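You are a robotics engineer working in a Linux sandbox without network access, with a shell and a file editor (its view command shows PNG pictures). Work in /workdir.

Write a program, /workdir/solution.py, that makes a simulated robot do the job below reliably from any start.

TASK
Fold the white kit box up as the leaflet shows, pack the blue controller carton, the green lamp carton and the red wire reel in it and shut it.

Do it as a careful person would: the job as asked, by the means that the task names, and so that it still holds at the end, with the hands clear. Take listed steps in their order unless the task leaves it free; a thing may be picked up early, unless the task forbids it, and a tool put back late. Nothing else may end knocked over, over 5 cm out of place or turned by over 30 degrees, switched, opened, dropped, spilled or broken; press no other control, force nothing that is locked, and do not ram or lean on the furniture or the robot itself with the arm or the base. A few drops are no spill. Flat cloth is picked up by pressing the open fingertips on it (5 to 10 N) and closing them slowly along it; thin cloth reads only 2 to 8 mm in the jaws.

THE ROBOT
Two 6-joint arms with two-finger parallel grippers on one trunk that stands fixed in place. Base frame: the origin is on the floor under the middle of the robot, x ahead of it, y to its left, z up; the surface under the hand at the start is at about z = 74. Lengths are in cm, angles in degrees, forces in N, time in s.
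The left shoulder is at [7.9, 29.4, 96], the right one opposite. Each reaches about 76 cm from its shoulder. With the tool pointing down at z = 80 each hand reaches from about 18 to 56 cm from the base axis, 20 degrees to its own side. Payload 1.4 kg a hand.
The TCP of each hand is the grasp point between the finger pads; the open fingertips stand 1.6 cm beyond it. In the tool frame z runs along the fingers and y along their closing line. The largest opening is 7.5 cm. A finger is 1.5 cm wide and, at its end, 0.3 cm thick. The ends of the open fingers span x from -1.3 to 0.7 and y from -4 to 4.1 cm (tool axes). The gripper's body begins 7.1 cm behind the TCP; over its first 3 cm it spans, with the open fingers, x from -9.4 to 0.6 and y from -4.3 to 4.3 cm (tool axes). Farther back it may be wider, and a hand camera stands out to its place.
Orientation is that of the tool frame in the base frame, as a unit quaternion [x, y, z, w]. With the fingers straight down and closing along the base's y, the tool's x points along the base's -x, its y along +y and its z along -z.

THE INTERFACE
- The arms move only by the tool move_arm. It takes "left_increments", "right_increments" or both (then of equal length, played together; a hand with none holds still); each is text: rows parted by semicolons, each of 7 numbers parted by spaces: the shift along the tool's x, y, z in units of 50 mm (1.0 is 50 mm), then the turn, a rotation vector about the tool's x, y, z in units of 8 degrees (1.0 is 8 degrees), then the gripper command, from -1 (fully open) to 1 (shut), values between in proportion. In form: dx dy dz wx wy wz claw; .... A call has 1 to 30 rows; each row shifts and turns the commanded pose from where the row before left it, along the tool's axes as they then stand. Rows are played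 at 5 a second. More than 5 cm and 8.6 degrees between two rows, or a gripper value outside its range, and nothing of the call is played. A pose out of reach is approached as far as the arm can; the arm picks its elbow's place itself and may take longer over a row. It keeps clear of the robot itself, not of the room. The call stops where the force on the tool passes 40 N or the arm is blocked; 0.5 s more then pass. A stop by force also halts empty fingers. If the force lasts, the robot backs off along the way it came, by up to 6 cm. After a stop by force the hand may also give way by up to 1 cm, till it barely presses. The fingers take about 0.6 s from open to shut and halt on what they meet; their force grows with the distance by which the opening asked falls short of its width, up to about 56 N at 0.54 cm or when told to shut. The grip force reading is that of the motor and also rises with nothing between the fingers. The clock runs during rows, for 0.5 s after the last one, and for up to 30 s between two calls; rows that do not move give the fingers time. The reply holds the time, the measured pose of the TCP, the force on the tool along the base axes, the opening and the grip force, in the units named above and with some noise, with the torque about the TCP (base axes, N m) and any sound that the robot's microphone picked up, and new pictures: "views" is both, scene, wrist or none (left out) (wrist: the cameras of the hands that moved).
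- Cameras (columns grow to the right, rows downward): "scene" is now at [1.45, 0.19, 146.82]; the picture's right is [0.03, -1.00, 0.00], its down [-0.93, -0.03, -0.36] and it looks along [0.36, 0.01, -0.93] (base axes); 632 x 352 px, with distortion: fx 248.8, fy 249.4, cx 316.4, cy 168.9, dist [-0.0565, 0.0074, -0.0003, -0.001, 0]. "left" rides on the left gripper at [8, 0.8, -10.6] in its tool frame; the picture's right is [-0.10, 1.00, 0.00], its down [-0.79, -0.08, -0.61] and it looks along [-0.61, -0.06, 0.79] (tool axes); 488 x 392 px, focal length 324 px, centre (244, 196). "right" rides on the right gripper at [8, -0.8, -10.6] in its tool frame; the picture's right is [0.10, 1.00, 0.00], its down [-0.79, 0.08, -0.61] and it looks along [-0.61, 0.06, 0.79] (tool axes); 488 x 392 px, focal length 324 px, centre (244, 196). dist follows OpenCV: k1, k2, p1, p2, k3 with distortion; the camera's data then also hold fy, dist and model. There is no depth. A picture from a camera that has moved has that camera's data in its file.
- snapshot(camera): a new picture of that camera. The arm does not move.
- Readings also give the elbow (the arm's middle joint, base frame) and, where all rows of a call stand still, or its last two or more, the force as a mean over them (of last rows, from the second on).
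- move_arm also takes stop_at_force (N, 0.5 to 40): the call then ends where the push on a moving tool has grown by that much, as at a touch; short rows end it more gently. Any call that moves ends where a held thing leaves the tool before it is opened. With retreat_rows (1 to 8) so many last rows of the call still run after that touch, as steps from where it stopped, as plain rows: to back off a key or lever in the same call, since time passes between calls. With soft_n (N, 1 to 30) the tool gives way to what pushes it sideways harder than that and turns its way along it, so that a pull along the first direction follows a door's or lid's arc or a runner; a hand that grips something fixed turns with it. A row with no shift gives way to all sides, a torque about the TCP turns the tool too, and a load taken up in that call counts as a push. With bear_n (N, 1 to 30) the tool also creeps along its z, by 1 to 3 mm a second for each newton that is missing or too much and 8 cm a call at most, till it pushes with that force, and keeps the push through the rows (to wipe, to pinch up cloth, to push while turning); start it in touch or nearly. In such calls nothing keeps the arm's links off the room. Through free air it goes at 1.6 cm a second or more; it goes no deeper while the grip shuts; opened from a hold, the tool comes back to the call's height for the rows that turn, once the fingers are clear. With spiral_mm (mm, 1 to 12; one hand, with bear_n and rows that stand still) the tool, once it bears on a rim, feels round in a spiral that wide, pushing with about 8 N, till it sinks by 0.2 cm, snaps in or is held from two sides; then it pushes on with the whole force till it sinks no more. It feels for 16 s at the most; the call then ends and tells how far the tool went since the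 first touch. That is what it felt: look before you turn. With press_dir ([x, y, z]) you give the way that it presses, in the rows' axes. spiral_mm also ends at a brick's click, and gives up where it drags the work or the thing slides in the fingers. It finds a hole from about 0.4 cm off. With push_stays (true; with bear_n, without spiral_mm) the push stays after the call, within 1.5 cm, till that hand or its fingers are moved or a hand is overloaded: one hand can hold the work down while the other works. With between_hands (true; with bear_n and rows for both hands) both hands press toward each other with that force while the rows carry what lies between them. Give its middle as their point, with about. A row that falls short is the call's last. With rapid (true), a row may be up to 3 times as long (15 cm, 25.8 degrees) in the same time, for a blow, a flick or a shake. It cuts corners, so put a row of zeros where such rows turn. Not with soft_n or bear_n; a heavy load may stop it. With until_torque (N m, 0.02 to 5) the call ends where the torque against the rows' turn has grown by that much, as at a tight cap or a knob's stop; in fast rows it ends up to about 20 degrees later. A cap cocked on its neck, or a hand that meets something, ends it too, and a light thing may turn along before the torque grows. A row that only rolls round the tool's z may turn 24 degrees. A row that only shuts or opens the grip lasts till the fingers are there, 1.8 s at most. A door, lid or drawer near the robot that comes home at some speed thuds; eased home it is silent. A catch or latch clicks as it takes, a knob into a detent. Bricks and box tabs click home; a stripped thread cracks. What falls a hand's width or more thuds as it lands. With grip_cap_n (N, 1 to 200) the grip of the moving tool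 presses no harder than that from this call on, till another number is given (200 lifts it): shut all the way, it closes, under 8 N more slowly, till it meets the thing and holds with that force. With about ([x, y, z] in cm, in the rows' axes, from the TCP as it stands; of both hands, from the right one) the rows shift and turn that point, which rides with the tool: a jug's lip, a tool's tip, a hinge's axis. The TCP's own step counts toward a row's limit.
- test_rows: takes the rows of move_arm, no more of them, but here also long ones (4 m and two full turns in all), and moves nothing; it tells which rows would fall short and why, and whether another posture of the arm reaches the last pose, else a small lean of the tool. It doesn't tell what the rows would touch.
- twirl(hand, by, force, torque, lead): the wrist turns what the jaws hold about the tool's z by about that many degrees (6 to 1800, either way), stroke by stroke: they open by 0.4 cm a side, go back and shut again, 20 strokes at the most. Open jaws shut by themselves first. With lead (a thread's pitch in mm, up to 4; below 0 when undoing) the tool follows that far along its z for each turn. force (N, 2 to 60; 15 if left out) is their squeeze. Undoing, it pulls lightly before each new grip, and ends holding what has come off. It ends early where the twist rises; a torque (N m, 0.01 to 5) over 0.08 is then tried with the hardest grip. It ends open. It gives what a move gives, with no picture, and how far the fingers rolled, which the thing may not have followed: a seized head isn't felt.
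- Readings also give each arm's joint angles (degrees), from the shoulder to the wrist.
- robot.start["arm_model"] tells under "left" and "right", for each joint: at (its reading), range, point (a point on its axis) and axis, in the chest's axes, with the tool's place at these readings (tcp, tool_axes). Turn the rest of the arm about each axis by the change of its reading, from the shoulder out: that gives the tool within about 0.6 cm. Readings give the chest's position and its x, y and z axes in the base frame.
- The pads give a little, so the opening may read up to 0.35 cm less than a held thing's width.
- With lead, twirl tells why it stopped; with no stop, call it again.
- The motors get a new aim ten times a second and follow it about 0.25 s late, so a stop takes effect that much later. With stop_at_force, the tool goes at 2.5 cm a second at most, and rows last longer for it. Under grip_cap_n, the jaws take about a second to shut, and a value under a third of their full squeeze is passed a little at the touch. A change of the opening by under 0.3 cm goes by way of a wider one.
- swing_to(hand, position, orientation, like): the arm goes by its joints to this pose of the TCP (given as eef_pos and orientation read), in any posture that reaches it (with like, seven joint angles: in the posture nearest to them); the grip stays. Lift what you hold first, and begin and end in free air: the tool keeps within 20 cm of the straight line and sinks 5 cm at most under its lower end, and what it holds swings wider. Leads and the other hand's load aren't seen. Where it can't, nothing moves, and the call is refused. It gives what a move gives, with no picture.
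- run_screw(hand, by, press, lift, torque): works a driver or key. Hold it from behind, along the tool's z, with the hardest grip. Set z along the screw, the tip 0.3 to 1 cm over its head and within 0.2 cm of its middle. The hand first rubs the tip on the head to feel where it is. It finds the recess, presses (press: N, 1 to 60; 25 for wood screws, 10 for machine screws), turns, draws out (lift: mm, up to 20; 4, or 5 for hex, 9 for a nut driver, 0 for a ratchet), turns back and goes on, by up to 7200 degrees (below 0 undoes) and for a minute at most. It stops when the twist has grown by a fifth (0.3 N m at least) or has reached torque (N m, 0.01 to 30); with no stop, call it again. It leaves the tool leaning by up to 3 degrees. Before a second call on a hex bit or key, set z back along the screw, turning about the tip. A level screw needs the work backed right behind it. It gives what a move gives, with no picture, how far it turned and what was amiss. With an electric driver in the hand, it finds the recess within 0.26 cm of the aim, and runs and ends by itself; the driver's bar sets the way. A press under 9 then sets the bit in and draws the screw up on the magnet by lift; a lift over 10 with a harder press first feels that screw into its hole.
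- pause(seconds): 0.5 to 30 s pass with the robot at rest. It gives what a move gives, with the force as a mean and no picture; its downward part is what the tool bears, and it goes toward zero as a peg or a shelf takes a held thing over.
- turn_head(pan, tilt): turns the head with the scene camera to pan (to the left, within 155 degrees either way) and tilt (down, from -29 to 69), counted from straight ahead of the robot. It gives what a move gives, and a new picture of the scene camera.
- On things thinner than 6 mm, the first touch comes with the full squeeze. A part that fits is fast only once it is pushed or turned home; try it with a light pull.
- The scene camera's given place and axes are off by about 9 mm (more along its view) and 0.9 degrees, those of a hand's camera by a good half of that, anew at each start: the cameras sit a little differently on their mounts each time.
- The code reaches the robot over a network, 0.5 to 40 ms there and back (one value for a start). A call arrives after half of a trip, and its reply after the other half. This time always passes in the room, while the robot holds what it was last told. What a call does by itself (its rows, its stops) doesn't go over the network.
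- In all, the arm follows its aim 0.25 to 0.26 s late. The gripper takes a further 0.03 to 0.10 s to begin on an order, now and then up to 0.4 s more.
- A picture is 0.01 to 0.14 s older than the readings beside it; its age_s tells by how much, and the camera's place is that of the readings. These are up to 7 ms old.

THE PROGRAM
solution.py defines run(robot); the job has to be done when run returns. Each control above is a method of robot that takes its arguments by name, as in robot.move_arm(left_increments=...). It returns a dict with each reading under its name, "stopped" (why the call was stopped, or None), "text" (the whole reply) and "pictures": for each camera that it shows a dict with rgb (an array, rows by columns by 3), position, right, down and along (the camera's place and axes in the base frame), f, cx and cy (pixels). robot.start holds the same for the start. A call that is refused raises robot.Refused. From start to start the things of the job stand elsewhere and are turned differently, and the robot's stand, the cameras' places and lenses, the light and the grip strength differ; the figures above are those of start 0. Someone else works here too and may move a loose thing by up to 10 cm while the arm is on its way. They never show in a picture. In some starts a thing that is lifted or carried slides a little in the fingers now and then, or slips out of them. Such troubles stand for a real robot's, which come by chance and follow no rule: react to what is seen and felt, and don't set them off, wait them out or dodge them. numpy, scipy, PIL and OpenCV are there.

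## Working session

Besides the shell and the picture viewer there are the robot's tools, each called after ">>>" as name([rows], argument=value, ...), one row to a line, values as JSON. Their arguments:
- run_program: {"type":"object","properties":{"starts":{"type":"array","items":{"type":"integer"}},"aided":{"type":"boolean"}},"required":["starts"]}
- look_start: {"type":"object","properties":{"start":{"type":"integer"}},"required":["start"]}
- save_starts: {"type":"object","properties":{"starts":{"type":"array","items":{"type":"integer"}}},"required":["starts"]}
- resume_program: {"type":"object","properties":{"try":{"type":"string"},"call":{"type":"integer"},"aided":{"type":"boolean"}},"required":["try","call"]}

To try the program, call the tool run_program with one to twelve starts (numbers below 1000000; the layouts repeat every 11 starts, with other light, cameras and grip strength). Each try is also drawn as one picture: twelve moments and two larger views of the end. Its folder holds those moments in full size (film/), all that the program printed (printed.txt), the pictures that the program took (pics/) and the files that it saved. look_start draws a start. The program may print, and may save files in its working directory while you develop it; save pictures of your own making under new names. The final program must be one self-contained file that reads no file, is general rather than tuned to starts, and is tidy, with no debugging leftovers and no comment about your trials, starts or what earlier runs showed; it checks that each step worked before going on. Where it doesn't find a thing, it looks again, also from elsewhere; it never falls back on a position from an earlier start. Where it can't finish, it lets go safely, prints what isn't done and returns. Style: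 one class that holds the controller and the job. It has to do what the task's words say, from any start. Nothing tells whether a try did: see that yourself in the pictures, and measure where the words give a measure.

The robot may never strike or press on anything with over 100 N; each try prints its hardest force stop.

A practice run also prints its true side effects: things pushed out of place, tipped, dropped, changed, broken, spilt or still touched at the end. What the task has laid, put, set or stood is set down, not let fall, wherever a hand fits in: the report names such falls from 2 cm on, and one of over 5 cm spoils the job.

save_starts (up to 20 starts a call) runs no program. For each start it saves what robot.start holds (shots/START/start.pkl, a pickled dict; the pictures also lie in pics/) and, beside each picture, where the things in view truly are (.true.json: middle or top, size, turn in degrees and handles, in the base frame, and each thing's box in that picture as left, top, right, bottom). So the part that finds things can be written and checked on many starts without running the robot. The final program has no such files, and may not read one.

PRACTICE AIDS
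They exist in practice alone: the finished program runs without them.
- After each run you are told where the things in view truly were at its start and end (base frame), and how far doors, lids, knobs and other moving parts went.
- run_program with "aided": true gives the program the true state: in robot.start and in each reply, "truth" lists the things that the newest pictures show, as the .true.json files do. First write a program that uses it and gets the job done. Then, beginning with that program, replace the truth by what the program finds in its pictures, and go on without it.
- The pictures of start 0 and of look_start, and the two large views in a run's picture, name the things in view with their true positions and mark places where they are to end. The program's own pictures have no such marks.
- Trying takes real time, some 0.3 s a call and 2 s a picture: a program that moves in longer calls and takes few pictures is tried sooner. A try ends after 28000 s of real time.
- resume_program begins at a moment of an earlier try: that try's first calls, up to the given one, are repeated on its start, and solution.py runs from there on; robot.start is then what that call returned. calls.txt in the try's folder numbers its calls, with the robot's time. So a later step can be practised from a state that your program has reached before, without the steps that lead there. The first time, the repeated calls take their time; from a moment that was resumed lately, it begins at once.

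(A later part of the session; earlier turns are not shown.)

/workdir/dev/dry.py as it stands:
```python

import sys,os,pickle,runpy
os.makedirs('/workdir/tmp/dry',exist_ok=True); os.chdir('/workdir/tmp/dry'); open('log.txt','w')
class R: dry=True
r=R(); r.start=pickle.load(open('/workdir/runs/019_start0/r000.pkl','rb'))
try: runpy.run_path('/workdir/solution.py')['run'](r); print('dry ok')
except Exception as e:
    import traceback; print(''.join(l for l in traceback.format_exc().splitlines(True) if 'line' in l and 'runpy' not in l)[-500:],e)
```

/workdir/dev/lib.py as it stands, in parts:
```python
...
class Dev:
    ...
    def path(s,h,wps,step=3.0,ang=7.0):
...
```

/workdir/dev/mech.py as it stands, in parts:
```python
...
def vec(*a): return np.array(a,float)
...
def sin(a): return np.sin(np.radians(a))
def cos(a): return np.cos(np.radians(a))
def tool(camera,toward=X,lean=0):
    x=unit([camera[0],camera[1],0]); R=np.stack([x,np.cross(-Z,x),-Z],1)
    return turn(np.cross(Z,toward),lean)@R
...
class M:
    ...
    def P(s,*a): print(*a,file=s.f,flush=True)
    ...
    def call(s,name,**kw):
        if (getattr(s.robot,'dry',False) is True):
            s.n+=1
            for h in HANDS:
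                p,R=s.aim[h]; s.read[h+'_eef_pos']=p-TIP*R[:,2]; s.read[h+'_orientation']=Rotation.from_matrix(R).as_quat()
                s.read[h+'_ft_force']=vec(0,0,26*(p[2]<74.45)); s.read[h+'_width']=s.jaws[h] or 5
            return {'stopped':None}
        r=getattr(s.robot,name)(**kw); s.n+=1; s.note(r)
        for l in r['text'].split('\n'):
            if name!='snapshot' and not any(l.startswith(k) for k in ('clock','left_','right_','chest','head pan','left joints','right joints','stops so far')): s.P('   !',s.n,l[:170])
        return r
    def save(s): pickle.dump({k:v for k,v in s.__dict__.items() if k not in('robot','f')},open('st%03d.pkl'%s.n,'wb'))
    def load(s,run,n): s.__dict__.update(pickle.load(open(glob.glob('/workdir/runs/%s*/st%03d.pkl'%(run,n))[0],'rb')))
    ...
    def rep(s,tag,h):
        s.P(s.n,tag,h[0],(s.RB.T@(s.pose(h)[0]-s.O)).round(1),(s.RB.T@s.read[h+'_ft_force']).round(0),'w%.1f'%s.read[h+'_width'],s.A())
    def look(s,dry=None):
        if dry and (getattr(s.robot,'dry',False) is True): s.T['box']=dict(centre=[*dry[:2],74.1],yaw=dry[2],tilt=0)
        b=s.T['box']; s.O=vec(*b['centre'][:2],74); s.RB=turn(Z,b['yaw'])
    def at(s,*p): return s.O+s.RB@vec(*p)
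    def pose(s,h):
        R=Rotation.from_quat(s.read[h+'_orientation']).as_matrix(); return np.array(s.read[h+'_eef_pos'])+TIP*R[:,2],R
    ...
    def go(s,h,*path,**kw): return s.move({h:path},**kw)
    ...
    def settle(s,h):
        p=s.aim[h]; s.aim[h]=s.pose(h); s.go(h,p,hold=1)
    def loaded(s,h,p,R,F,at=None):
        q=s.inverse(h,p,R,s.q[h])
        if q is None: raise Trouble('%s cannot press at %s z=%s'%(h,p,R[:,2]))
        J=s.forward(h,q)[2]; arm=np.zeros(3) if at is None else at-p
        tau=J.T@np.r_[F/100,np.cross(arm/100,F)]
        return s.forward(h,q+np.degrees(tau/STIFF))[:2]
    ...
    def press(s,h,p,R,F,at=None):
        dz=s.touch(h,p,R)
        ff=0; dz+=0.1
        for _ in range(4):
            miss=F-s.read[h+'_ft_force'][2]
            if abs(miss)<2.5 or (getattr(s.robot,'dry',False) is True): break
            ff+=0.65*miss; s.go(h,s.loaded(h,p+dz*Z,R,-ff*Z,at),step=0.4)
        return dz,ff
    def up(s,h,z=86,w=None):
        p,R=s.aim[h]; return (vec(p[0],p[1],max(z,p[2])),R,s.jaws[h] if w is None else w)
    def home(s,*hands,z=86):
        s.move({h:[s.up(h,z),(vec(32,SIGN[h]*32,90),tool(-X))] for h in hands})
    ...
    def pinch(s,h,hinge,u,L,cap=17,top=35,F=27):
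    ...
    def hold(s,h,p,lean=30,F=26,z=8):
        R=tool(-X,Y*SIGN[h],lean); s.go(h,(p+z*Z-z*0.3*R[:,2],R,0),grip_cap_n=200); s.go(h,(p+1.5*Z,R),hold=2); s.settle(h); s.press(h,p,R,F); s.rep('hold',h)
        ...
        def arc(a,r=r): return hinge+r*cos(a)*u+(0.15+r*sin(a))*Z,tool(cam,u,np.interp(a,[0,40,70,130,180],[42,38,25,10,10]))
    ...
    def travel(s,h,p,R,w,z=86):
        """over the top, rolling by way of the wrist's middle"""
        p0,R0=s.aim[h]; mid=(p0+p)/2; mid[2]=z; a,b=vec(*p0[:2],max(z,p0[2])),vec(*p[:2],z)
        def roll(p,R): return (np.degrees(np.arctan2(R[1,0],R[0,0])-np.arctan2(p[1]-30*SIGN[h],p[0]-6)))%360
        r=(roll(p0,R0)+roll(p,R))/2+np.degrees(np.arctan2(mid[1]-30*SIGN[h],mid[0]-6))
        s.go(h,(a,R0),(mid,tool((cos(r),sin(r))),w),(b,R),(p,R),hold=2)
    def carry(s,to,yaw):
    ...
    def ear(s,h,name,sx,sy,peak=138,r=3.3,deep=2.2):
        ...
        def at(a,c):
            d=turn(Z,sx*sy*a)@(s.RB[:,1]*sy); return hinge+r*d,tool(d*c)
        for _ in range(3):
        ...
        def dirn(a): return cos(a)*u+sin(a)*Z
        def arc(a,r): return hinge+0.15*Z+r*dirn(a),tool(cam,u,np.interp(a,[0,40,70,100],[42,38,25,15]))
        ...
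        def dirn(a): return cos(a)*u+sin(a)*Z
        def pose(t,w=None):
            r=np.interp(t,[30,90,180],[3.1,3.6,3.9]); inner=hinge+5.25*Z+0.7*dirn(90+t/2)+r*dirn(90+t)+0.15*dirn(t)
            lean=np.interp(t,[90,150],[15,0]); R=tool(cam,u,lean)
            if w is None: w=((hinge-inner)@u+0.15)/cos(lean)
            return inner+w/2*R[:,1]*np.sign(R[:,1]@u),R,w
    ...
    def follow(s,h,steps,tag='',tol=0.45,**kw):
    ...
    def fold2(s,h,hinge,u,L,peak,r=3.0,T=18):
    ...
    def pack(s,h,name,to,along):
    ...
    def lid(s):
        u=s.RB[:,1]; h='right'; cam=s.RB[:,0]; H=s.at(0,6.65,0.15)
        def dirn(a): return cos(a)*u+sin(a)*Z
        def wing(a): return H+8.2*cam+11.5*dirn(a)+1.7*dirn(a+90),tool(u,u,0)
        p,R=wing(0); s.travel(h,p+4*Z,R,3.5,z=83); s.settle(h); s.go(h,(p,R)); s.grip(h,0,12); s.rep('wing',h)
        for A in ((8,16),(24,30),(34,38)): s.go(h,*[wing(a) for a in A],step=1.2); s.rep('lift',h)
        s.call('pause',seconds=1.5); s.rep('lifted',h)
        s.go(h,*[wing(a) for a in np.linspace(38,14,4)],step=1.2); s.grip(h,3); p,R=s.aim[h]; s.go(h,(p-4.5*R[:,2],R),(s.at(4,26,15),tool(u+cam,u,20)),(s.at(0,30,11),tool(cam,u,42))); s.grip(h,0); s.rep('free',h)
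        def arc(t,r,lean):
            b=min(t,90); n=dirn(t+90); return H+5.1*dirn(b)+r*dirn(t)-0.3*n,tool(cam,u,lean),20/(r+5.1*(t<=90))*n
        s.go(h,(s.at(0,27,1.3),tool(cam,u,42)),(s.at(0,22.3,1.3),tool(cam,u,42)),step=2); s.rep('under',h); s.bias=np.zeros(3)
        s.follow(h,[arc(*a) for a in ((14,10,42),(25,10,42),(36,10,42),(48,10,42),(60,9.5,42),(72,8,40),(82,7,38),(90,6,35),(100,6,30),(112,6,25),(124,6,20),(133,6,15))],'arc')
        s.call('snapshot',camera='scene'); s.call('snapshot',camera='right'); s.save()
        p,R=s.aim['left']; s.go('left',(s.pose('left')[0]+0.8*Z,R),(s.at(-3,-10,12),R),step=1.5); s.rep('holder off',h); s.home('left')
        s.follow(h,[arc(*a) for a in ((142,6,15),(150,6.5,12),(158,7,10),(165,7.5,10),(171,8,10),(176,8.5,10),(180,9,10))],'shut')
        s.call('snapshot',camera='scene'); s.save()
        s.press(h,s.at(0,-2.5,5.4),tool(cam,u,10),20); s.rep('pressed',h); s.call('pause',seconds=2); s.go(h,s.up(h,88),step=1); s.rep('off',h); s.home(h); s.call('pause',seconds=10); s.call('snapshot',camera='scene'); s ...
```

```bash
cd /workdir; python3 - <<'E'
p='/workdir/dev/mech.py'; t=open(p).read()
t=t.replace("return hinge+r*d,tool(d*c)","return hinge+(r+1.3*(c>0))*d,tool(d*c)")
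t=t.replace("((8,16),(24,30),(34,38))","((8,16),(24,32),(40,48),(53,58))").replace("np.linspace(38,14,4)","np.linspace(58,27,4)")
t=t.replace("(s.at(4,26,15),tool(u+cam,u,20)),(s.at(0,30,11),tool(cam,u,42))","(s.at(6,24,15),tool(u+cam,u,20)),(s.at(0,30,11),tool(cam,u,42))")
a=t.index("        s.go(h,(s.at(0,27,1.3)"); b=t.index("        s.call('snapshot',camera='scene'); s.call('snapshot',camera='right'); s.save()")
t=t[:a]+'''        def flank(t,d=4):
            R=tool(cam,u,42); return H+17.15*dirn(t)+d*R[:,2]-(0.2+0.19*d)*dirn(138),R,1.2*dirn(t+90)
        p,R,_=flank(20); s.go(h,(p+5*u,R),(p,R),step=2); s.rep('under',h); s.bias=np.zeros(3)
        s.go(h,*[flank(t)[:2] for t in (30,40,50,58)],step=1.2); s.rep('flank',h)
        s.follow(h,[arc(*a) for a in ((70,7.5,42),(80,6.5,40),(90,6,35),(100,6,30),(112,6,25),(124,6,20),(133,6,15))],'arc')
'''+t[b:]
open(p,'w').write(t)
E
cat > solution.py <<'E'
import sys; sys.path.insert(0,'/workdir/dev')
from mech import *
def run(robot):
    s=M(robot); s.load('038',530); s.n=531; s.show=['LB','RB','BW','LID','FL','LW','RW']; s.call('snapshot',camera='scene')
    s.look()
    s.hold('left',s.at(0,-6.2,5.4),F=20,lean=30)
    s.ear('right','LB',-1,1,peak=160); s.ear('right','RB',1,1,peak=160)
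    s.travel('right',vec(32,-32,90),tool(-X),0); p,R=s.aim['left']; s.go('left',(p-5*R[:,2],R)); s.home('left'); s.call('snapshot',camera='scene'); s.look(); s.rep('EARS','left')
    s.pack('left','blue',s.at(-4.3,0.5,0),s.RB[:,1]); s.travel('left',vec(32,32,90),tool(-X),0)
    s.pack('right','green',s.at(3.7,-3.1,0),s.RB[:,0])
    s.pack('right','red',s.at(3.5,1.5,0),s.RB[:,1]); s.travel('right',vec(32,-32,90),tool(-X),0); s.call('snapshot',camera='scene'); s.look(); s.save()
    s.P('LID',s.n)
    s.hold('left',s.at(3.3,2.5,2.1),lean=42,F=18,z=9)
    s.lid()
E
timeout 200 python3 dev/dry.py
```

```text
dry ok
```

>>> resume_program(try="038_start0", call=531, aided=true)

```text
start 0: the program ran to its end; ended at 1042 s after 124 calls; force stops 0; side effects: none; picture: runs/043_start0/film.png
truly, at the start (base frame, cm): white kit box middle [41.4, 5.3, 74.1], turned -72.0 degrees; blue controller carton middle [48.2, 29.4, 74.9], turned 101.0 degrees; white kit box inside top [41.6, 5.4, 74.3], turned -72.0 degrees; green lamp carton middle [53.8, -11.6, 74.9], turned 55.0 degrees; red wire reel middle [38.1, -16.1, 74.9], turned -119.0 degrees; white kit box left side middle [38.0, 16.0, 74.1], turned to -0.0 degrees (shut 90.0, open 0.0); white kit box left front ear middle [29.2, 13.2, 74.1], turned to -0.0 degrees (shut 90.0, open 0.0); white kit box left back ear middle [46.8, 18.8, 74.1], turned to 0.0 degrees (shut 90.0, open 0.0); white kit box front wall middle [32.6, 2.5, 74.1], turned to -0.0 degrees (shut 90.0, open 0.0); white kit box wall top middle [29.9, 1.7, 74.1], turned to -0.0 degrees (shut 90.0, open 0.0); white kit box back wall middle [50.2, 8.1, 74.1], turned to -0.0 degrees (shut 90.0, open 0.0); white kit box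 inner wall middle [27.1, 0.8, 74.1], turned to -0.0 degrees (shut 90.0, open 0.0); white kit box left lid wing middle [55.7, 20.4, 74.1], turned to 0.0 degrees (shut 90.0, open 0.0); white kit box lid middle [58.5, 10.7, 74.1], turned to -0.0 degrees (shut 90.0, open 0.0); white kit box right side middle [44.8, -5.4, 74.1], turned to -0.0 degrees (shut 90.0, open 0.0); white kit box right front ear middle [36.0, -8.2, 74.1], turned to -0.0 degrees (shut 90.0, open 0.0)
truly, at the end (base frame, cm): white kit box middle [38.1, 16.8, 74.1], turned -176.0 degrees; blue controller carton middle [42.3, 16.6, 75.2], turned 97.0 degrees; white kit box inside top [38.1, 16.6, 74.3], turned -176.0 degrees; green lamp carton middle [34.4, 18.3, 75.2], turned -174.0 degrees; red wire reel middle [34.7, 12.7, 75.2], turned -25.0 degrees; white kit box wall top middle [37.6, 23.1, 79.2], turned to 91.0 degrees (shut 90.0, open 0.0); white kit box front wall middle [37.6, 23.4, 76.7], turned to 89.4 degrees (shut 90.0, open 0.0); white kit box inner wall middle [37.6, 22.7, 76.7], turned to 88.2 degrees (shut 90.0, open 0.0); white kit box right side middle [29.5, 16.1, 76.7], turned to 90.2 degrees (shut 90.0, open 0.0); white kit box left side middle [46.7, 17.4, 76.7], turned to 89.4 degrees (shut 90.0, open 0.0); white kit box right back ear middle [32.8, 10.0, 76.7], turned to 88.8 degrees (shut 90.0, open 0.0); white kit box right lid wing middle [30.8, 5.4, 84.5], turned to 91.2 degrees (shut 90.0, open 0.0); white kit box lid flap middle [39.1, 4.2, 89.7], turned to 100.2 degrees (shut 90.0, open 0.0); white kit box left back ear middle [44.4, 10.8, 76.7], turned to 87.4 degrees (shut 90.0, open 0.0); white kit box back wall middle [38.7, 8.3, 76.0], turned to 45.6 degrees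 (shut 90.0, open 0.0); white kit box lid middle [39.0, 4.4, 83.6], turned to 23.4 degrees (shut 90.0, open 0.0)
truly, parts that move: white kit box left side turns from 90 (shut) to 0 (open) degrees: -0 at the start, -0 to 90.2 on the way, 89.4 at the end; white kit box left front ear turns from 90 (shut) to 0 (open) degrees: -0 at the start, -0 to -0 on the way, -0 at the end; white kit box left back ear turns from 90 (shut) to 0 (open) degrees: 0 at the start, 0 to 156 on the way, 87.4 at the end; white kit box front wall turns from 90 (shut) to 0 (open) degrees: -0 at the start, -0 to 90.6 on the way, 89.4 at the end; white kit box wall top turns from 90 (shut) to 0 (open) degrees: -0 at the start, -0 to 91.1 on the way, 91 at the end; white kit box back wall turns from 90 (shut) to 0 (open) degrees: -0 at the start, -0.5 to 90.5 on the way, 45.6 at the end; white kit box inner wall turns from 90 (shut) to 0 (open) degrees: -0 at the start, -0 to 88.3 on the way, 88.2 at the end; white kit box left lid wing turns from 90 (shut) to 0 (open) degrees: 0 at the start, 0 to 88.8 on the way, 88.7 at the end
```

```bash
cd /workdir; cut -c1-170 runs/043_start0/log.txt | sed 's/ 74.. y/ y/; s/LW=8. //; s/RW=9. //; s/FL=99//; s/FL=100//; s/w0.0//' | sed -n '3p;6p;8,50p'
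```

```text
547 peak 160 r [-6.8  1.5  3. ] [4. 3. 1.] w0.2 box 37.7 2.2 y179 t0 LB=156 RB=74 RW=91
556 peak 160 r [7.5 2.9 2.8] [ 1. -1.  2.] w0.2 box 37.7 2.0 y180 t0 LB=87 RB=158 RW=91
563 EARS l [  5.9 -28.9  15.8] [-3. -1.  0.]  box 37.6 2.7 y179 t0 LB=87 
blue 5
570 down l [-4.4  0.2  1.2] [ 1. -0.  2.] w5.1 box 37.6 2.7 y179 t0 LB=87 
[-4.51  0.42  1.2 ] 91.0
green 5
580 down r [ 3.9 -2.7  1. ] [1. 1. 2.] w3.7 box 37.9 2.7 y179 t0 LB=87 
[ 3.14 -2.05  1.2 ] 180.0
red 5
589 down r [3.5 1.7 1.1] [1. 1. 0.] w4.7 box 37.9 2.8 y179 t0 LB=87 
[3.25 2.66 1.2 ] -30.0
LID 593
602 hold l [3.4 2.8 2.2] [-1. -5. 16.]  box 37.9 2.8 y179 t0 LB=87 
606 wing r [ 8.2 18.2  1.7] [1. 0. 1.] w0.3 box 37.9 2.8 y179 t0 LB=87 
607 lift r [ 8.1 17.3  4.4] [ 1. -0. -5.] w0.3 box 37.9 2.8 y179 t0 LB=87 BW=14 
608 lift r [ 8.1 15.5  7.1] [ 0. -1. -6.] w0.3 box 37.9 2.8 y180 t0 LB=87 BW=29 
609 lift r [ 8.  12.9  9.5] [ 2.  2. -5.] w0.3 box 38.0 2.8 y-180 t0 LB=87 BW=47 
610 lift r [ 8.1 11.2 10.4] [ 3.  3. -5.] w0.3 box 38.0 2.8 y-180 t0 LB=87 BW=56 LID=-2 
611 lifted r [ 8.1 11.2 10.4] [ 3.  4. -5.] w0.3 box 38.0 2.8 y-180 t0 LB=87 BW=56 LID=-2 
615 free r [-0.7 30.  10.8] [ 4. -1.  0.]  box 38.0 2.8 y-180 t0 LB=87 BW=21 
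616 under r [-0.1 21.1  2. ] [-3.  1. -1.]  box 38.0 2.7 y-180 t0 LB=87 BW=21 
617 flank r [-0.5 13.6 10.8] [-0.  1. -2.]  box 38.0 2.7 y-180 t0 LB=87 BW=53 LID=8 
618 arc 0 e=[0.1 0.3] r [-0.1 10.8 11.7] [ 1.  1. -1.]  box 38.0 2.8 y-180 t0 LB=88 BW=65 LID=8 
619 arc 1 e=[0.1 0.1] r [-0.1  8.8 11.6] [3. 1. 1.]  box 38.0 2.8 y-180 t0 LB=88 BW=74 LID=8 
620 arc 2 e=[0.3 0.3] r [-0.3  6.5 11.5] [3. 2. 1.]  box 38.0 2.8 y-180 t0 LB=89 BW=85 LID=8 
621 arc 3 e=[0.2 0.4] r [-0.2  5.3 11.5] [3. 2. 0.]  box 38.0 2.8 y-180 t0 LB=90 BW=90 LID=9 
622 arc 4 e=[ 0.  -0.1] r [-0.   4.5 11.1] [4. 5. 0.]  box 38.0 2.8 y-180 t0 LB=90 BW=90 LID=16 
623 arc 5 e=[ 0.1 -0. ] r [-0.1  3.4 10.5] [3. 4. 1.]  box 38.0 2.8 y-180 t0 LB=90 BW=90 LID=28 
624 arc 6 e=[-0.1 -0.5] r [ 0.1  3.1 10. ] [2. 7. 8.]  box 38.0 2.8 y-180 t0 LB=90 BW=90 LID=32 
627 holder off r [0.  2.8 9.7] [ 2.  2. -0.]  box 38.0 7.5 y-178 t0 BW=75 LID=17 
629 shut 0 e=[0.  0.1] r [-0.   1.8  9. ] [3. 3. 4.]  box 38.2 8.2 y-179 t0 BW=76 LID=18 
630 shut 1 e=[0.1 0.4] r [-0.1  0.7  8.8] [2. 3. 7.]  box 38.3 8.4 y180 t0 BW=82 LID=18 
631 shut 2 e=[0.  0.1] r [-0.   0.1  8. ] [4. 3. 4.]  box 38.4 8.9 y179 t0 BW=82 LID=22 
632 shut 3 e=[ 0.1 -0.3] r [-0.1 -0.3  7.8] [ 1.  3. 11.]  box 38.5 9.1 y178 t0 BW=84 LID=23 
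633 shut 4 e=[-0.3 -0.4] r [ 0.3 -0.8  6.5] [3. 4. 2.]  box 38.6 9.4 y178 t0 BW=89 LID=20 
634 shut 5 e=[-0.1 -0.1] r [ 0.1 -1.7  5.8] [3. 5. 1.]  box 38.5 11.8 y-177 t0 BW=82 LID=19 
635 shut 6 e=[-0.1 -0.1] r [ 0.1 -2.2  5.3] [4. 4. 1.]  box 38.5 11.8 y-177 t0 BW=85 LID=19 
   ! 648 the right forearm leant on something, up to 9 N
   ! 649 the right forearm leant on something, up to 8 N
650 pressed r [-0.4  0.3 -0.3] [-3. -1. 19.]  box 38.4 16.5 y-175 t0 BW=39 LID=47 
   ! 652 the right forearm leant on something, up to 4 N
652 off r [ 0.3  1.1 13.4] [-1. -1. -2.]  box 38.1 16.8 y-176 t0 BW=46 LID=23 
655 end r [ 4.9 34.9 15.7] [-3. -0.  1.]  box 38.1 16.8 y-176 t0 LB=87 RB=89 BW=46 LID=23 
```

```bash
cd /workdir; python3 - <<'E'
p='/workdir/dev/mech.py'; t=open(p).read()
a=t.index("        p,R=s.aim['left']; s.go('left',(s.pose('left')[0]+0.8*Z,R)"); b=t.index("        s.follow(h,[arc(*a) for a in ((142")
t=t[:a]+t[b:]
t=t.replace("s.rep('pressed',h); s.call('pause',seconds=2); s.go(h,s.up(h,88),step=1); s.rep('off',h); s.home(h)","s.rep('pressed',h); s.call('pause',seconds=2); s.go(h,s.up(h,88),step=1); s.rep('off',h); s.home(h); s.rep('off',h); s.home('left')")
t=t.replace("((142,6,15),(150,6.5,12),(158,7,10),(165,7.5,10),(171,8,10),(176,8.5,10),(180,9,10))","((142,6,20),(150,6,20),(158,6,20),(165,6,20),(171,6,20),(176,6,20),(180,6,20))").replace("(133,6,15)","(133,6,20)").replace("s.at(0,-2.5,5.4),tool(cam,u,10)","s.at(0,0.6,5.4),tool(cam,u,20)")
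open(p,'w').write(t)
E
cat > solution.py <<'E'
import sys; sys.path.insert(0,'/workdir/dev')
from mech import *
def run(robot):
    s=M(robot); s.load('043',593); s.show=['BW','LID','FL','LW','RW','FW','WT']
    h='left'; p=s.at(0,-6.3,5.4); R=tool(-X,Y,32)
    s.go(h,(p+6*Z,R,0),grip_cap_n=200); s.go(h,(p+1.5*Z,R),hold=2); s.settle(h); dz,ff=s.press(h,p,R,26); s.rep('hold',h)
    s.go(h,s.loaded(h,p+dz*Z,R,-ff*Z+4*s.RB[:,1]),step=0.4); s.rep('hold',h)
    s.lid()
E
timeout 200 python3 dev/dry.py
```

```text
dry ok
```

>>> resume_program(try="043_start0", call=593, aided=true)

```text
start 0: the program ran to its end; ended at 1034 s after 56 calls; force stops 0; side effects: none; picture: runs/044_start0/film.png
truly, at the start (base frame, cm): white kit box middle [41.4, 5.3, 74.1], turned -72.0 degrees; blue controller carton middle [48.2, 29.4, 74.9], turned 101.0 degrees; white kit box inside top [41.6, 5.4, 74.3], turned -72.0 degrees; green lamp carton middle [53.8, -11.6, 74.9], turned 55.0 degrees; red wire reel middle [38.1, -16.1, 74.9], turned -119.0 degrees; white kit box left side middle [38.0, 16.0, 74.1], turned to -0.0 degrees (shut 90.0, open 0.0); white kit box left front ear middle [29.2, 13.2, 74.1], turned to -0.0 degrees (shut 90.0, open 0.0); white kit box left back ear middle [46.8, 18.8, 74.1], turned to 0.0 degrees (shut 90.0, open 0.0); white kit box front wall middle [32.6, 2.5, 74.1], turned to -0.0 degrees (shut 90.0, open 0.0); white kit box wall top middle [29.9, 1.7, 74.1], turned to -0.0 degrees (shut 90.0, open 0.0); white kit box back wall middle [50.2, 8.1, 74.1], turned to -0.0 degrees (shut 90.0, open 0.0); white kit box inner wall middle [27.1, 0.8, 74.1], turned to -0.0 degrees (shut 90.0, open 0.0); white kit box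 left lid wing middle [55.7, 20.4, 74.1], turned to 0.0 degrees (shut 90.0, open 0.0); white kit box lid middle [58.5, 10.7, 74.1], turned to -0.0 degrees (shut 90.0, open 0.0); white kit box right side middle [44.8, -5.4, 74.1], turned to -0.0 degrees (shut 90.0, open 0.0); white kit box right front ear middle [36.0, -8.2, 74.1], turned to -0.0 degrees (shut 90.0, open 0.0)
truly, at the end (base frame, cm): white kit box middle [38.0, 2.4, 74.1], turned 180.0 degrees; blue controller carton middle [42.2, 1.9, 75.2], turned 92.0 degrees; white kit box inside top [38.0, 2.2, 74.3], turned 180.0 degrees; green lamp carton middle [34.5, 4.3, 75.2], turned -179.0 degrees; red wire reel middle [34.3, -0.4, 75.2], turned -29.0 degrees; white kit box wall top middle [38.0, 8.7, 79.2], turned to 93.0 degrees (shut 90.0, open 0.0); white kit box lid middle [37.9, -5.8, 84.0], turned to 55.2 degrees (shut 90.0, open 0.0); white kit box front wall middle [38.0, 9.1, 76.7], turned to 89.5 degrees (shut 90.0, open 0.0); white kit box inner wall middle [38.0, 8.4, 76.7], turned to 86.2 degrees (shut 90.0, open 0.0); white kit box right lid wing middle [29.7, -3.8, 83.8], turned to 90.6 degrees (shut 90.0, open 0.0); white kit box lid flap middle [37.9, -2.1, 89.0], turned to 99.1 degrees (shut 90.0, open 0.0); white kit box back wall middle [37.9, -5.9, 76.1], turned to 51.0 degrees (shut 90.0, open 0.0); white kit box right side middle [29.3, 2.5, 76.7], turned to 90.3 degrees (shut 90.0, open 0.0); white kit box left side middle [46.6, 2.3, 76.7], turned to 89.7 degrees (shut 90.0, open 0.0)
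truly, parts that move: white kit box left side turns from 90 (shut) to 0 (open) degrees: -0 at the start, -0 to 90.2 on the way, 89.7 at the end; white kit box left front ear turns from 90 (shut) to 0 (open) degrees: -0 at the start, -0 to -0 on the way, -0 at the end; white kit box left back ear turns from 90 (shut) to 0 (open) degrees: 0 at the start, 0 to 156 on the way, 90.1 at the end; white kit box front wall turns from 90 (shut) to 0 (open) degrees: -0 at the start, -0 to 90.6 on the way, 89.5 at the end; white kit box wall top turns from 90 (shut) to 0 (open) degrees: -0 at the start, -0 to 93.8 on the way, 93 at the end; white kit box back wall turns from 90 (shut) to 0 (open) degrees: -0 at the start, -0.5 to 90.7 on the way, 51 at the end; white kit box inner wall turns from 90 (shut) to 0 (open) degrees: -0 at the start, -0 to 88.3 on the way, 86.2 at the end; white kit box left lid wing turns from 90 (shut) to 0 (open) degrees: 0 at the start, 0 to 88.8 on the way, 88.7 at the end
```

```bash
cd /workdir; cut -c1-170 runs/044_start0/log.txt | sed 's/ 74.[12] y/ y/; s/LW=8[89] //; s/RW=91 //; s/w0.0//'; RUN=044 python3 dev/sheet.py 'pics/*right.png,pics/*scene.png' 2 1.0 crop=200,80,510,260
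```

```text
603 hold l [ 0.3 -6.3  5.3] [-2. -6. 26.]  box 37.9 2.8 y179 t0 FW=91 WT=91 FL=99
604 hold l [ 0.2 -6.1  5.3] [-1. -9. 25.]  box 37.9 2.8 y179 t0 FW=91 WT=91 FL=99
608 wing r [ 8.3 18.1  1.6] [0. 1. 0.] w0.3 box 37.9 2.7 y179 t0 FW=91 WT=91 RW=92 FL=99
609 lift r [ 8.2 17.2  4.6] [-0.  0. -4.] w0.3 box 38.0 2.7 y179 t0 FW=91 WT=91 BW=14 FL=99
610 lift r [ 8.2 15.6  7.2] [-1. -0. -4.] w0.3 box 38.0 2.6 74.3 y179 t1 FW=91 WT=91 BW=26 FL=99
611 lift r [ 8.1 13.2  9.6] [ 3.  3. -4.] w0.3 box 38.0 2.5 74.4 y180 t2 FW=91 WT=91 BW=42 RW=90 FL=99
612 lift r [ 8.1 11.5 10.6] [ 2.  4. -3.] w0.3 box 38.0 2.5 74.4 y180 t2 FW=91 WT=91 BW=50 RW=90 FL=99
613 lifted r [ 8.2 11.6 10.6] [ 2.  4. -3.] w0.3 box 38.0 2.5 74.4 y180 t2 FW=91 WT=91 BW=51 RW=90 FL=99
617 free r [-0.2 29.9 10.7] [ 3. -2.  1.]  box 38.0 2.4 y180 t0 FW=90 WT=91 BW=18 FL=99
618 under r [ 0.3 21.1  2. ] [-2.  1. -2.]  box 38.0 2.4 y180 t0 FW=90 WT=91 BW=22 FL=99
619 flank r [-0.  13.6 10.6] [-1.  0. -2.]  box 38.0 2.4 y180 t0 FW=90 WT=91 BW=53 LID=9 FL=99
620 arc 0 e=[-0.2  0.2] r [ 0.2 10.9 11.6] [-0.  2. -2.]  box 38.0 2.4 y180 t0 FW=90 WT=91 BW=66 LID=9 FL=99
621 arc 1 e=[-0.1  0.2] r [ 0.1  8.6 11.7] [4. 2. 1.]  box 38.0 2.4 y180 t0 FW=90 WT=91 BW=76 LID=9 FL=99
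622 arc 2 e=[0.3 0.3] r [-0.3  6.5 11.4] [3. 3. 1.]  box 38.0 2.4 y180 t0 FW=90 WT=91 BW=87 LID=8 FL=99
623 arc 3 e=[0.2 0.1] r [-0.2  5.5 11.4] [3. 4. 1.]  box 38.0 2.4 y180 t0 FW=90 WT=91 BW=90 LID=11 FL=99
624 arc 4 e=[0.1 0. ] r [-0.1  4.4 11.1] [2. 3. 2.]  box 38.0 2.4 y180 t0 FW=90 WT=91 BW=90 LID=21 FL=99
625 arc 5 e=[0.1 0.2] r [-0.1  3.1 10.4] [3. 3. 1.]  box 38.0 2.3 y180 t0 FW=90 WT=91 BW=90 LID=34 FL=99
626 arc 6 e=[-0.1 -0.2] r [0.1 2.7 9.8] [2. 4. 1.]  box 38.0 2.3 y180 t0 FW=90 WT=91 BW=90 LID=40 FL=99
629 shut 0 e=[-0.2 -0.3] r [0.2 2.2 9. ] [3. 3. 2.]  box 38.0 2.3 y180 t0 FW=90 WT=91 BW=90 LID=50 FL=99
630 shut 1 e=[-0.2 -0.2] r [0.2 1.6 8.3] [2. 3. 2.]  box 38.0 2.3 y180 t0 FW=90 WT=91 BW=90 LID=59 FL=99
631 shut 2 e=[-0.2 -0.1] r [0.2 1.2 7.4] [4. 3. 2.]  box 38.0 2.3 y180 t0 FW=90 WT=91 BW=90 LID=70 FL=99
632 shut 3 e=[-0.3 -0.3] r [0.3 1.2 7.2] [ 3.  6. 12.]  box 38.0 2.3 y180 t0 FW=90 WT=91 BW=90 LID=70 FL=99
633 shut 4 e=[-0.3 -0.4] r [0.3 1.2 7.1] [ 1. 10. 22.]  box 38.0 2.3 y180 t0 FW=90 WT=91 BW=90 LID=70 FL=99
634 shut 5 e=[-0.4 -0.5] r [0.4 1.1 6.9] [-1. 12. 29.]  box 38.0 2.3 y180 t0 FW=90 WT=92 BW=91 LID=70 FL=100
635 shut 6 e=[-0.5 -0.5] r [0.5 1.2 6.5] [-0. 12. 31.]  box 38.0 2.3 y180 t0 FW=90 WT=93 BW=91 LID=70 FL=100
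643 pressed r [0.3 0.5 4.9] [-2.  0. 20.]  box 38.0 2.3 y180 t0 FW=90 WT=94 BW=90 LID=93 FL=100
645 off r [ 0.4  2.1 13.5] [-0. -0. -1.]  box 38.0 2.3 y180 t0 FW=90 WT=94 BW=71 LID=57 FL=99
646 off r [ 4.8 34.4 15.7] [-2.  1. -0.]  box 38.0 2.3 y180 t0 FW=90 WT=94 BW=52 LID=56 FL=99
649 end r [ 4.8 34.6 15.7] [-2. -1.  0.]  box 38.0 2.4 y180 t0 FW=90 WT=93 BW=51 LID=55 FL=99
```

View /workdir/tmp/a.png

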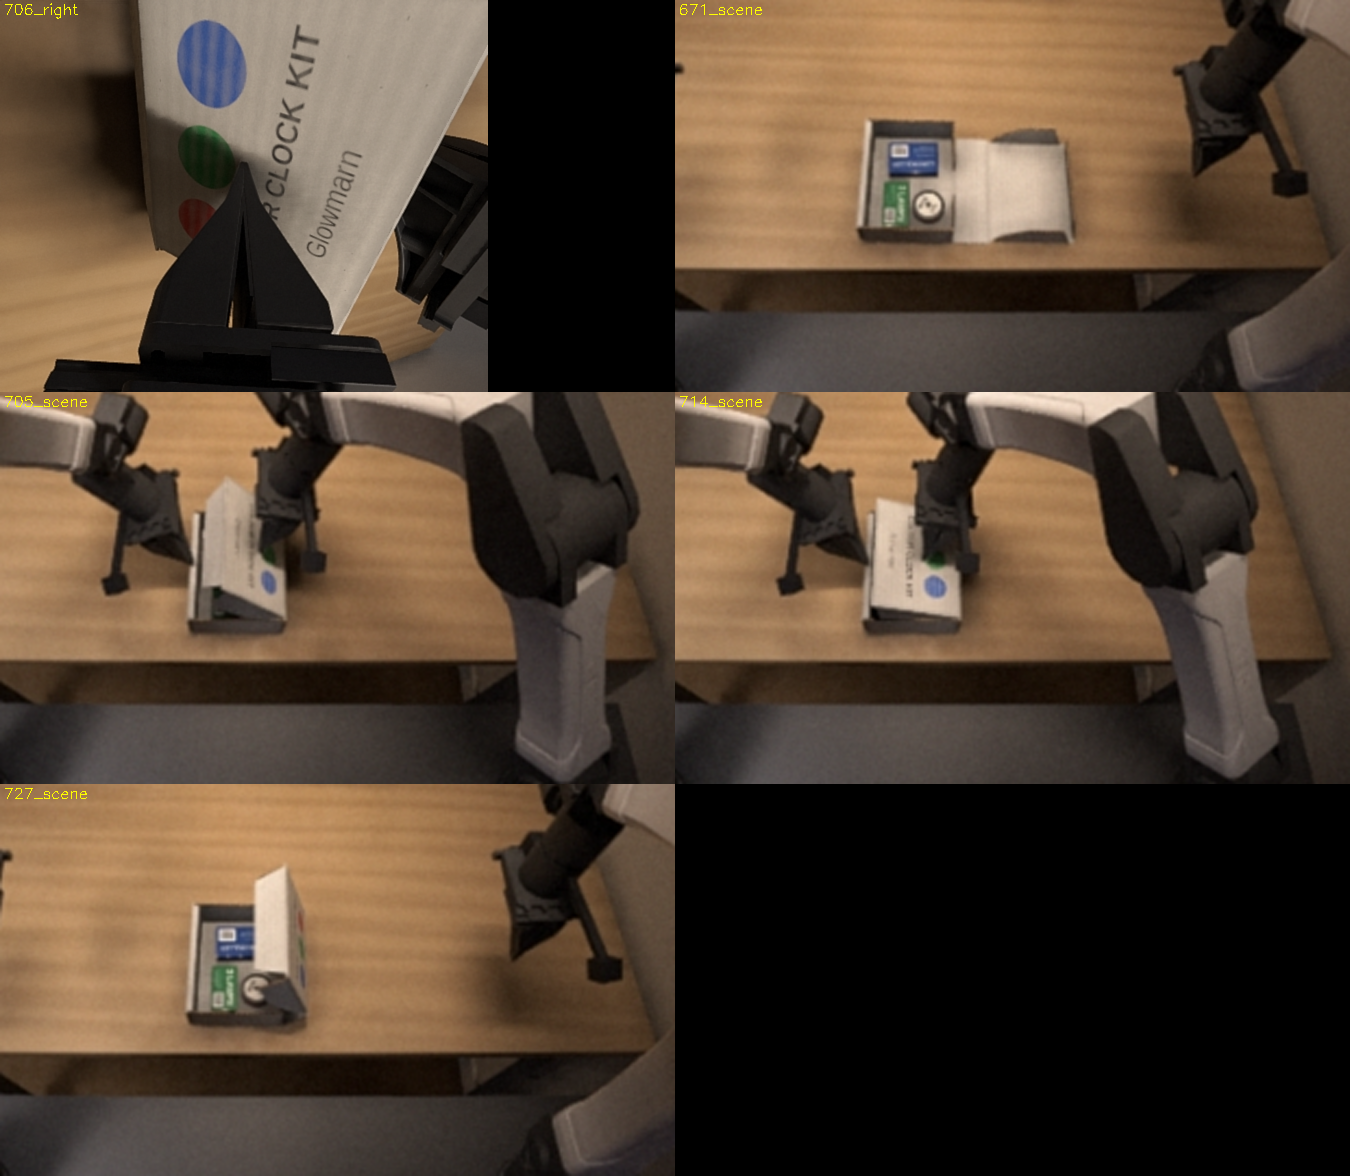

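```bash
cd /workdir
python3 - <<'E'
p='/workdir/dev/mech.py'; t=open(p).read()
a=t.index("        s.follow(h,[arc(*a) for a in ((142")
t=t[:a]+'''        s.follow(h,[arc(144,5.5,20)],'shut'); s.P('TUCK',s.n); s.save()
    def tuck(s):
        u=s.RB[:,1]; h='right'; cam=s.RB[:,0]; H=s.at(0,6.65,5.25); o='left'
        def dirn(a): return cos(a)*u+sin(a)*Z
        def arc(t,r=5.5,F=None): n=dirn(t+90); return H+r*dirn(t)-0.3*n,tool(cam,u,20),(F or 18/r)*n
        R=tool(cam,-u,22); p,R0=s.aim[o]; p=s.pose(o)[0]
        s.go(o,(p+0.7*Z,s.pose(o)[1]),(s.at(0,-10.5,8.5),R),step=1); s.rep('holder off',o)
        s.follow(h,[arc(151)],'shut')
        hinge=H+12.25*dirn(151)
        def push(f): return hinge+4.3*dirn(151+f)+1.6*R[:,2]-0.55*dirn(22),R,3.8*max(0,f-55)/48*dirn(151+f+90)
        s.go(o,(push(50)[0]-1.2*u+0.5*Z,R),hold=1); s.settle(o); s.rep('ready',o); rb=s.bias; s.bias=np.zeros(3)
        s.follow(o,[push(f) for f in (58,70,82,94,106)],'tuck'); s.bias=rb
        s.call('snapshot',camera='left')
        s.follow(h,[arc(156),arc(160,F=5),arc(164,F=7),arc(168,F=8)],'shut'); s.rep('left',o)
        s.go(o,(s.at(0,-8,7),R),(s.at(0,-14,12),R),step=1); s.rep('left off',o)
        s.follow(h,[arc(173,F=8),arc(178,F=8),arc(182,F=8)],'shut'); s.call('pause',seconds=2); s.rep('down',h)
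        s.go(h,s.up(h,84),step=1); s.rep('off',h); s.home('left','right'); s.call('pause',seconds=15); s.call('snapshot',camera='scene'); s.rep('end',h)
'''
open(p,'w').write(t)
E
cat > solution.py <<'E'
import sys; sys.path.insert(0,'/workdir/dev')
from mech import *
def run(robot):
    s=M(robot); s.load('035',347); s.show=['BW','LID','FL','LW','RW','LB','RB']
    def clear(o,u): p,R=s.aim[o]; s.go(o,(p+2*Z,R),(p+9*Z-2*u,R)); s.home('left','right'); s.call('snapshot',camera='scene'); s.rep('done',o)
    u=s.RB[:,1]; s.fold2('right',s.at(0,24,0),u,4.2,103); clear('left',u)
    s.look((38.2,2.7,-178)); h=s.carry((48,0),90); s.home(h); s.call('snapshot',camera='scene'); s.look((48,0,90))
    for h,sx in (('left',1),('right',-1)):
        u=s.RB[:,0]*sx; o=OTHER[h]
        for _ in range(3):
            ok=s.pinch(h,s.at(8.2*sx,19.2,0),u,3.95); s.look()
            if ok: break
        s.go(h,(s.at(17*sx,18.5,8),tool(-X,u,30)))
        s.hold(o,s.at(-1*sx,18,0.3),lean=25)
        s.fold2(h,s.at(8.2*sx,18.5,0),u,3.95,168); clear(o,u); s.look()
    h=s.carry((37,3),-180); s.travel(h,vec(32,32*SIGN[h],90),tool(-X),0); s.call('snapshot',camera='scene'); s.look((37,3,-180))
    s.hold('left',s.at(0,-6.2,5.4),F=20,lean=30)
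    s.ear('right','LB',-1,1,peak=162); s.ear('right','RB',1,1,peak=162)
    s.travel('right',vec(32,-32,90),tool(-X),0); p,R=s.aim['left']; s.go('left',(p-5*R[:,2],R)); s.home('left'); s.call('snapshot',camera='scene'); s.look(); s.rep('EARS','left')
    s.pack('left','blue',s.at(-4.3,0.5,0),s.RB[:,1]); s.travel('left',vec(32,32,90),tool(-X),0)
    s.pack('right','green',s.at(3.7,-3.1,0),s.RB[:,0])
    s.pack('right','red',s.at(3.5,1.5,0),s.RB[:,1]); s.travel('right',vec(32,-32,90),tool(-X),0); s.call('snapshot',camera='scene'); s.look(); s.save()
    s.P('LID',s.n); s.show=['BW','LID','FL']
    h='left'; p=s.at(0,-6.3,5.4); R=tool(-X,Y,32)
    s.go(h,(p+6*Z,R,0),grip_cap_n=200); s.go(h,(p+1.5*Z,R),hold=2); s.settle(h); dz,ff=s.press(h,p,R,26); s.rep('hold',h)
    s.go(h,s.loaded(h,p+dz*Z,R,-ff*Z+4*s.RB[:,1]),step=0.4); s.rep('hold',h)
    s.lid(); s.look(); s.tuck()
E
timeout 300 python3 dev/dry.py
```

```text
dry ok
```

>>> resume_program(try="035_start0", call=347, aided=true)

```text
start 0: the program ran to its end; ended at 982 s after 274 calls; force stops 0; side effects: none; picture: runs/045_start0/film.png
truly, at the start (base frame, cm): white kit box middle [41.4, 5.3, 74.1], turned -72.0 degrees; blue controller carton middle [48.2, 29.4, 74.9], turned 101.0 degrees; white kit box inside top [41.6, 5.4, 74.3], turned -72.0 degrees; green lamp carton middle [53.8, -11.6, 74.9], turned 55.0 degrees; red wire reel middle [38.1, -16.1, 74.9], turned -119.0 degrees; white kit box left side middle [38.0, 16.0, 74.1], turned to -0.0 degrees (shut 90.0, open 0.0); white kit box left front ear middle [29.2, 13.2, 74.1], turned to -0.0 degrees (shut 90.0, open 0.0); white kit box left back ear middle [46.8, 18.8, 74.1], turned to 0.0 degrees (shut 90.0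, open 0.0); white kit box front wall middle [32.6, 2.5, 74.1], turned to -0.0 degrees (shut 90.0, open 0.0); white kit box wall top middle [29.9, 1.7, 74.1], turned to -0.0 degrees (shut 90.0, open 0.0); white kit box back wall middle [50.2, 8.1, 74.1], turned to -0.0 degrees (shut 90.0, open 0.0); white kit box inner wall middle [27.1, 0.8, 74.1], turned to -0.0 degrees (shut 90.0, open 0.0); white kit box left lid wing middle [55.7, 20.4, 74.1], turned to 0.0 degrees (shut 90.0, open 0.0); white kit box lid middle [58.5, 10.7, 74.1], turned to -0.0 degrees (shut 90.0, open 0.0); white kit box right side middle [44.8, -5.4, 74.1], turned to -0.0 degrees (shut 90.0, open 0.0); white kit box right front ear middle [36.0, -8.2, 74.1], turned to -0.0 degrees (shut 90.0, open 0.0)
truly, at the end (base frame, cm): white kit box middle [38.3, 2.3, 74.1], turned -178.0 degrees; blue controller carton middle [42.3, 2.3, 75.2], turned 94.0 degrees; green lamp carton middle [35.0, 4.4, 75.2], turned -176.0 degrees; white kit box wall top middle [38.0, 8.7, 79.2], turned to 90.8 degrees (shut 90.0, open 0.0); white kit box front wall middle [38.0, 9.0, 76.7], turned to 89.4 degrees (shut 90.0, open 0.0); white kit box inner wall middle [38.0, 8.3, 76.7], turned to 88.4 degrees (shut 90.0, open 0.0); white kit box lid flap middle [38.1, 7.8, 76.5], turned to 84.6 degrees (shut 90.0, open 0.0); white kit box back wall middle [38.6, -4.4, 76.7], turned to 87.7 degrees (shut 90.0, open 0.0); white kit box lid middle [38.3, 1.6, 78.9], turned to 95.1 degrees (shut 90.0, open 0.0); white kit box right side middle [29.7, 1.9, 76.7], turned to 90.4 degrees (shut 90.0, open 0.0); white kit box left side middle [46.9, 2.7, 76.7], turned to 89.8 degrees (shut 90.0, open 0.0)
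truly, parts that move: white kit box left side turns from 90 (shut) to 0 (open) degrees: -0 at the start, -0 to 158.5 on the way, 89.8 at the end; white kit box left front ear turns from 90 (shut) to 0 (open) degrees: -0 at the start, -70.4 to 136.2 on the way, 89.6 at the end; white kit box left back ear turns from 90 (shut) to 0 (open) degrees: 0 at the start, -70.3 to 159.8 on the way, 89.5 at the end; white kit box front wall turns from 90 (shut) to 0 (open) degrees: -0 at the start, -0.2 to 90.8 on the way, 89.4 at the end; white kit box wall top turns from 90 (shut) to 0 (open) degrees: -0 at the start, -0.1 to 98.1 on the way, 90.8 at the end; white kit box back wall turns from 90 (shut) to 0 (open) degrees: -0 at the start, -1.3 to 90.5 on the way, 87.7 at the end; white kit box inner wall turns from 90 (shut) to 0 (open) degrees: -0 at the start, -0 to 109.4 on the way, 88.4 at the end; white kit box left lid wing turns from 90 (shut) to 0 (open) degrees: 0 at the start, 0 to 156.8 on the way, 89.2 at the end
```

```bash
cd /workdir; cut -c1-170 runs/045_start0/log.txt | sed 's/ 74.[12] y/ y/; s/w0.0//' | grep -E 'peak|rest|rolled|!|EARS|LID [0-9]' ; sed -n '/TUCK/,$p' runs/045_start0/log.txt | sed 's/ 74.[12] y/ y/; s/w0.0//'; RUN=045 python3 dev/sheet.py 'pics/*left.png,film/11*.png' 2 1.0
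```

```text
369 peak r [-0.  23.   2.7] [-2.  3. -1.]  box 38.3 2.4 y-177 t0 LB=57 RB=75 FL=113
370 rest r [-0.1 27.1  8.1] [ 0. -0. -1.]  box 38.3 2.4 y-177 t0 LB=57 RB=75 FL=63
401 rolled l [10.  19.6  1.6] [ 1. -1. 16.] w4.0 box 48.2 0.1 y93 t0 LB=57 RB=75 RW=40 FL=63
435 peak l [ 5.2 18.7  1.4] [ 2. -0.  4.]  box 48.4 0.0 y93 t0 LB=57 RB=75 RW=162 FL=63
436 rest l [11.1 18.2  9.4] [-1.  0. -1.]  box 48.4 0.0 y93 t0 LB=57 RB=75 RW=91 FL=63
458 rolled r [-9.5 19.6  1.1] [ 1. -0. 19.] w3.9 box 48.3 -0.3 y94 t0 LB=57 RB=75 LW=39 RW=91 FL=63
489 peak r [-5.6 18.8  1.2] [-2.  1.  4.]  box 48.3 -0.2 y94 t0 LB=57 RB=75 LW=157 RW=91 FL=63
490 rest r [-11.2  18.3   9. ] [ 0. -0. -2.]  box 48.3 -0.2 y94 t0 LB=57 RB=75 LW=89 RW=91 FL=63
517 peak 162 r [-7.   1.3  3.1] [-2. -2.  3.] w0.2 box 37.8 2.1 y180 t0 LB=160 RB=74 LW=89
520 rest r [-4.2  5.7  7.5] [-1. -1. -2.] w2.2 box 37.8 2.0 y180 t0 LB=89 RB=74 LW=89
526 peak 162 r [7.6 2.9 2.9] [-0. -5.  3.] w0.2 box 37.8 2.0 y180 t0 LB=89 RB=160 RW=91
529 rest r [4.8 5.5 7.5] [-1.  0. -2.] w2.2 box 37.9 1.9 y-180 t0 LB=89 RB=90 RW=91
533 EARS l [  5.8 -28.9  15.8] [-2. -0.  0.]  box 37.9 2.5 y-180 t0 RB=90 LW=89 RW=91 FL=63
LID 563
TUCK 598
599 holder off l [-0.1 -9.9  8.4] [ 1.  0. -2.]  box 38.2 2.2 y-178 t0 BW=90 LID=52 FL=63
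600 shut 0 e=[-0.2 -0. ] r [0.2 1.9 8.2] [3. 2. 2.]  box 38.2 2.2 y-178 t0 BW=90 LID=57 FL=63
602 ready l [-0.2 -9.1  8.4] [ 1. -1.  1.]  box 38.2 2.2 y-178 t0 BW=90 LID=57 FL=63
603 tuck 0 e=[0. 0.] l [-0.  -7.7  7.4] [ 2. -2.  1.]  box 38.2 2.2 y-178 t0 BW=90 LID=57 FL=63
604 tuck 1 e=[ 0. -0.] l [-0.  -7.2  6.7] [ 3. -2.  1.]  box 38.2 2.2 y-178 t0 BW=90 LID=57 FL=63
605 tuck 2 e=[-0.   0.1] l [ 0.  -6.6  5.9] [ 2. -2.  1.]  box 38.2 2.2 y-178 t0 BW=90 LID=57 FL=76
606 tuck 3 e=[-0.   0.2] l [ 0.  -5.8  5.6] [ 3. -6.  6.]  box 38.2 2.2 y-178 t0 BW=89 LID=57 FL=87
607 tuck 4 e=[ 0.  -0.2] l [-0.  -4.5  5.1] [ 2. -3.  1.]  box 38.2 2.2 y-178 t0 BW=88 LID=57 FL=106
609 shut 0 e=[-0.3 -0.3] r [0.3 1.9 8.1] [5. 4. 7.]  box 38.2 2.2 y-178 t0 BW=89 LID=58 FL=108
610 shut 1 e=[-0.3 -0.2] r [0.3 1.6 7.7] [ 2.  5. 10.]  box 38.2 2.2 y-178 t0 BW=90 LID=61 FL=112
611 shut 2 e=[-0.2 -0.1] r [0.2 1.4 7.2] [ 3.  6. 12.]  box 38.2 2.2 y-178 t0 BW=90 LID=67 FL=115
612 shut 3 e=[-0.2 -0.2] r [0.2 1.4 6.7] [-0.  7. 18.]  box 38.2 2.2 y-178 t0 BW=89 LID=74 FL=111
612 left l [-0.3 -4.9  4.8] [ 2. -4. -3.]  box 38.2 2.2 y-178 t0 BW=89 LID=74 FL=111
613 left off l [ -0.3 -14.   11.5] [-1.  1. -1.]  box 38.2 2.3 y-178 t0 BW=87 LID=84 FL=93
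614 shut 0 e=[ 0.1 -0.2] r [-0.1  1.4  5.5] [4. 1. 3.]  box 38.2 2.3 y-178 t0 BW=88 LID=92 FL=87
615 shut 1 e=[-0.  -0.1] r [0.  1.3 5.2] [3. 2. 7.]  box 38.2 2.3 y-178 t0 BW=88 LID=95 FL=85
616 shut 2 e=[ 0.  -0.1] r [-0.   1.3  5.1] [ 1.  2. 11.]  box 38.2 2.3 y-178 t0 BW=88 LID=95 FL=85
617 down r [0.  1.2 5.1] [ 3.  2. 11.]  box 38.2 2.3 y-178 t0 BW=88 LID=95 FL=85
618 off r [-0.8  1.4  9.8] [-1.  0. -3.]  box 38.3 2.3 y-178 t0 BW=88 LID=95 FL=85
621 end r [ 6.9 33.7 15.8] [-2. -1. -1.]  box 38.3 2.3 y-178 t0 BW=88 LID=95 FL=85
```

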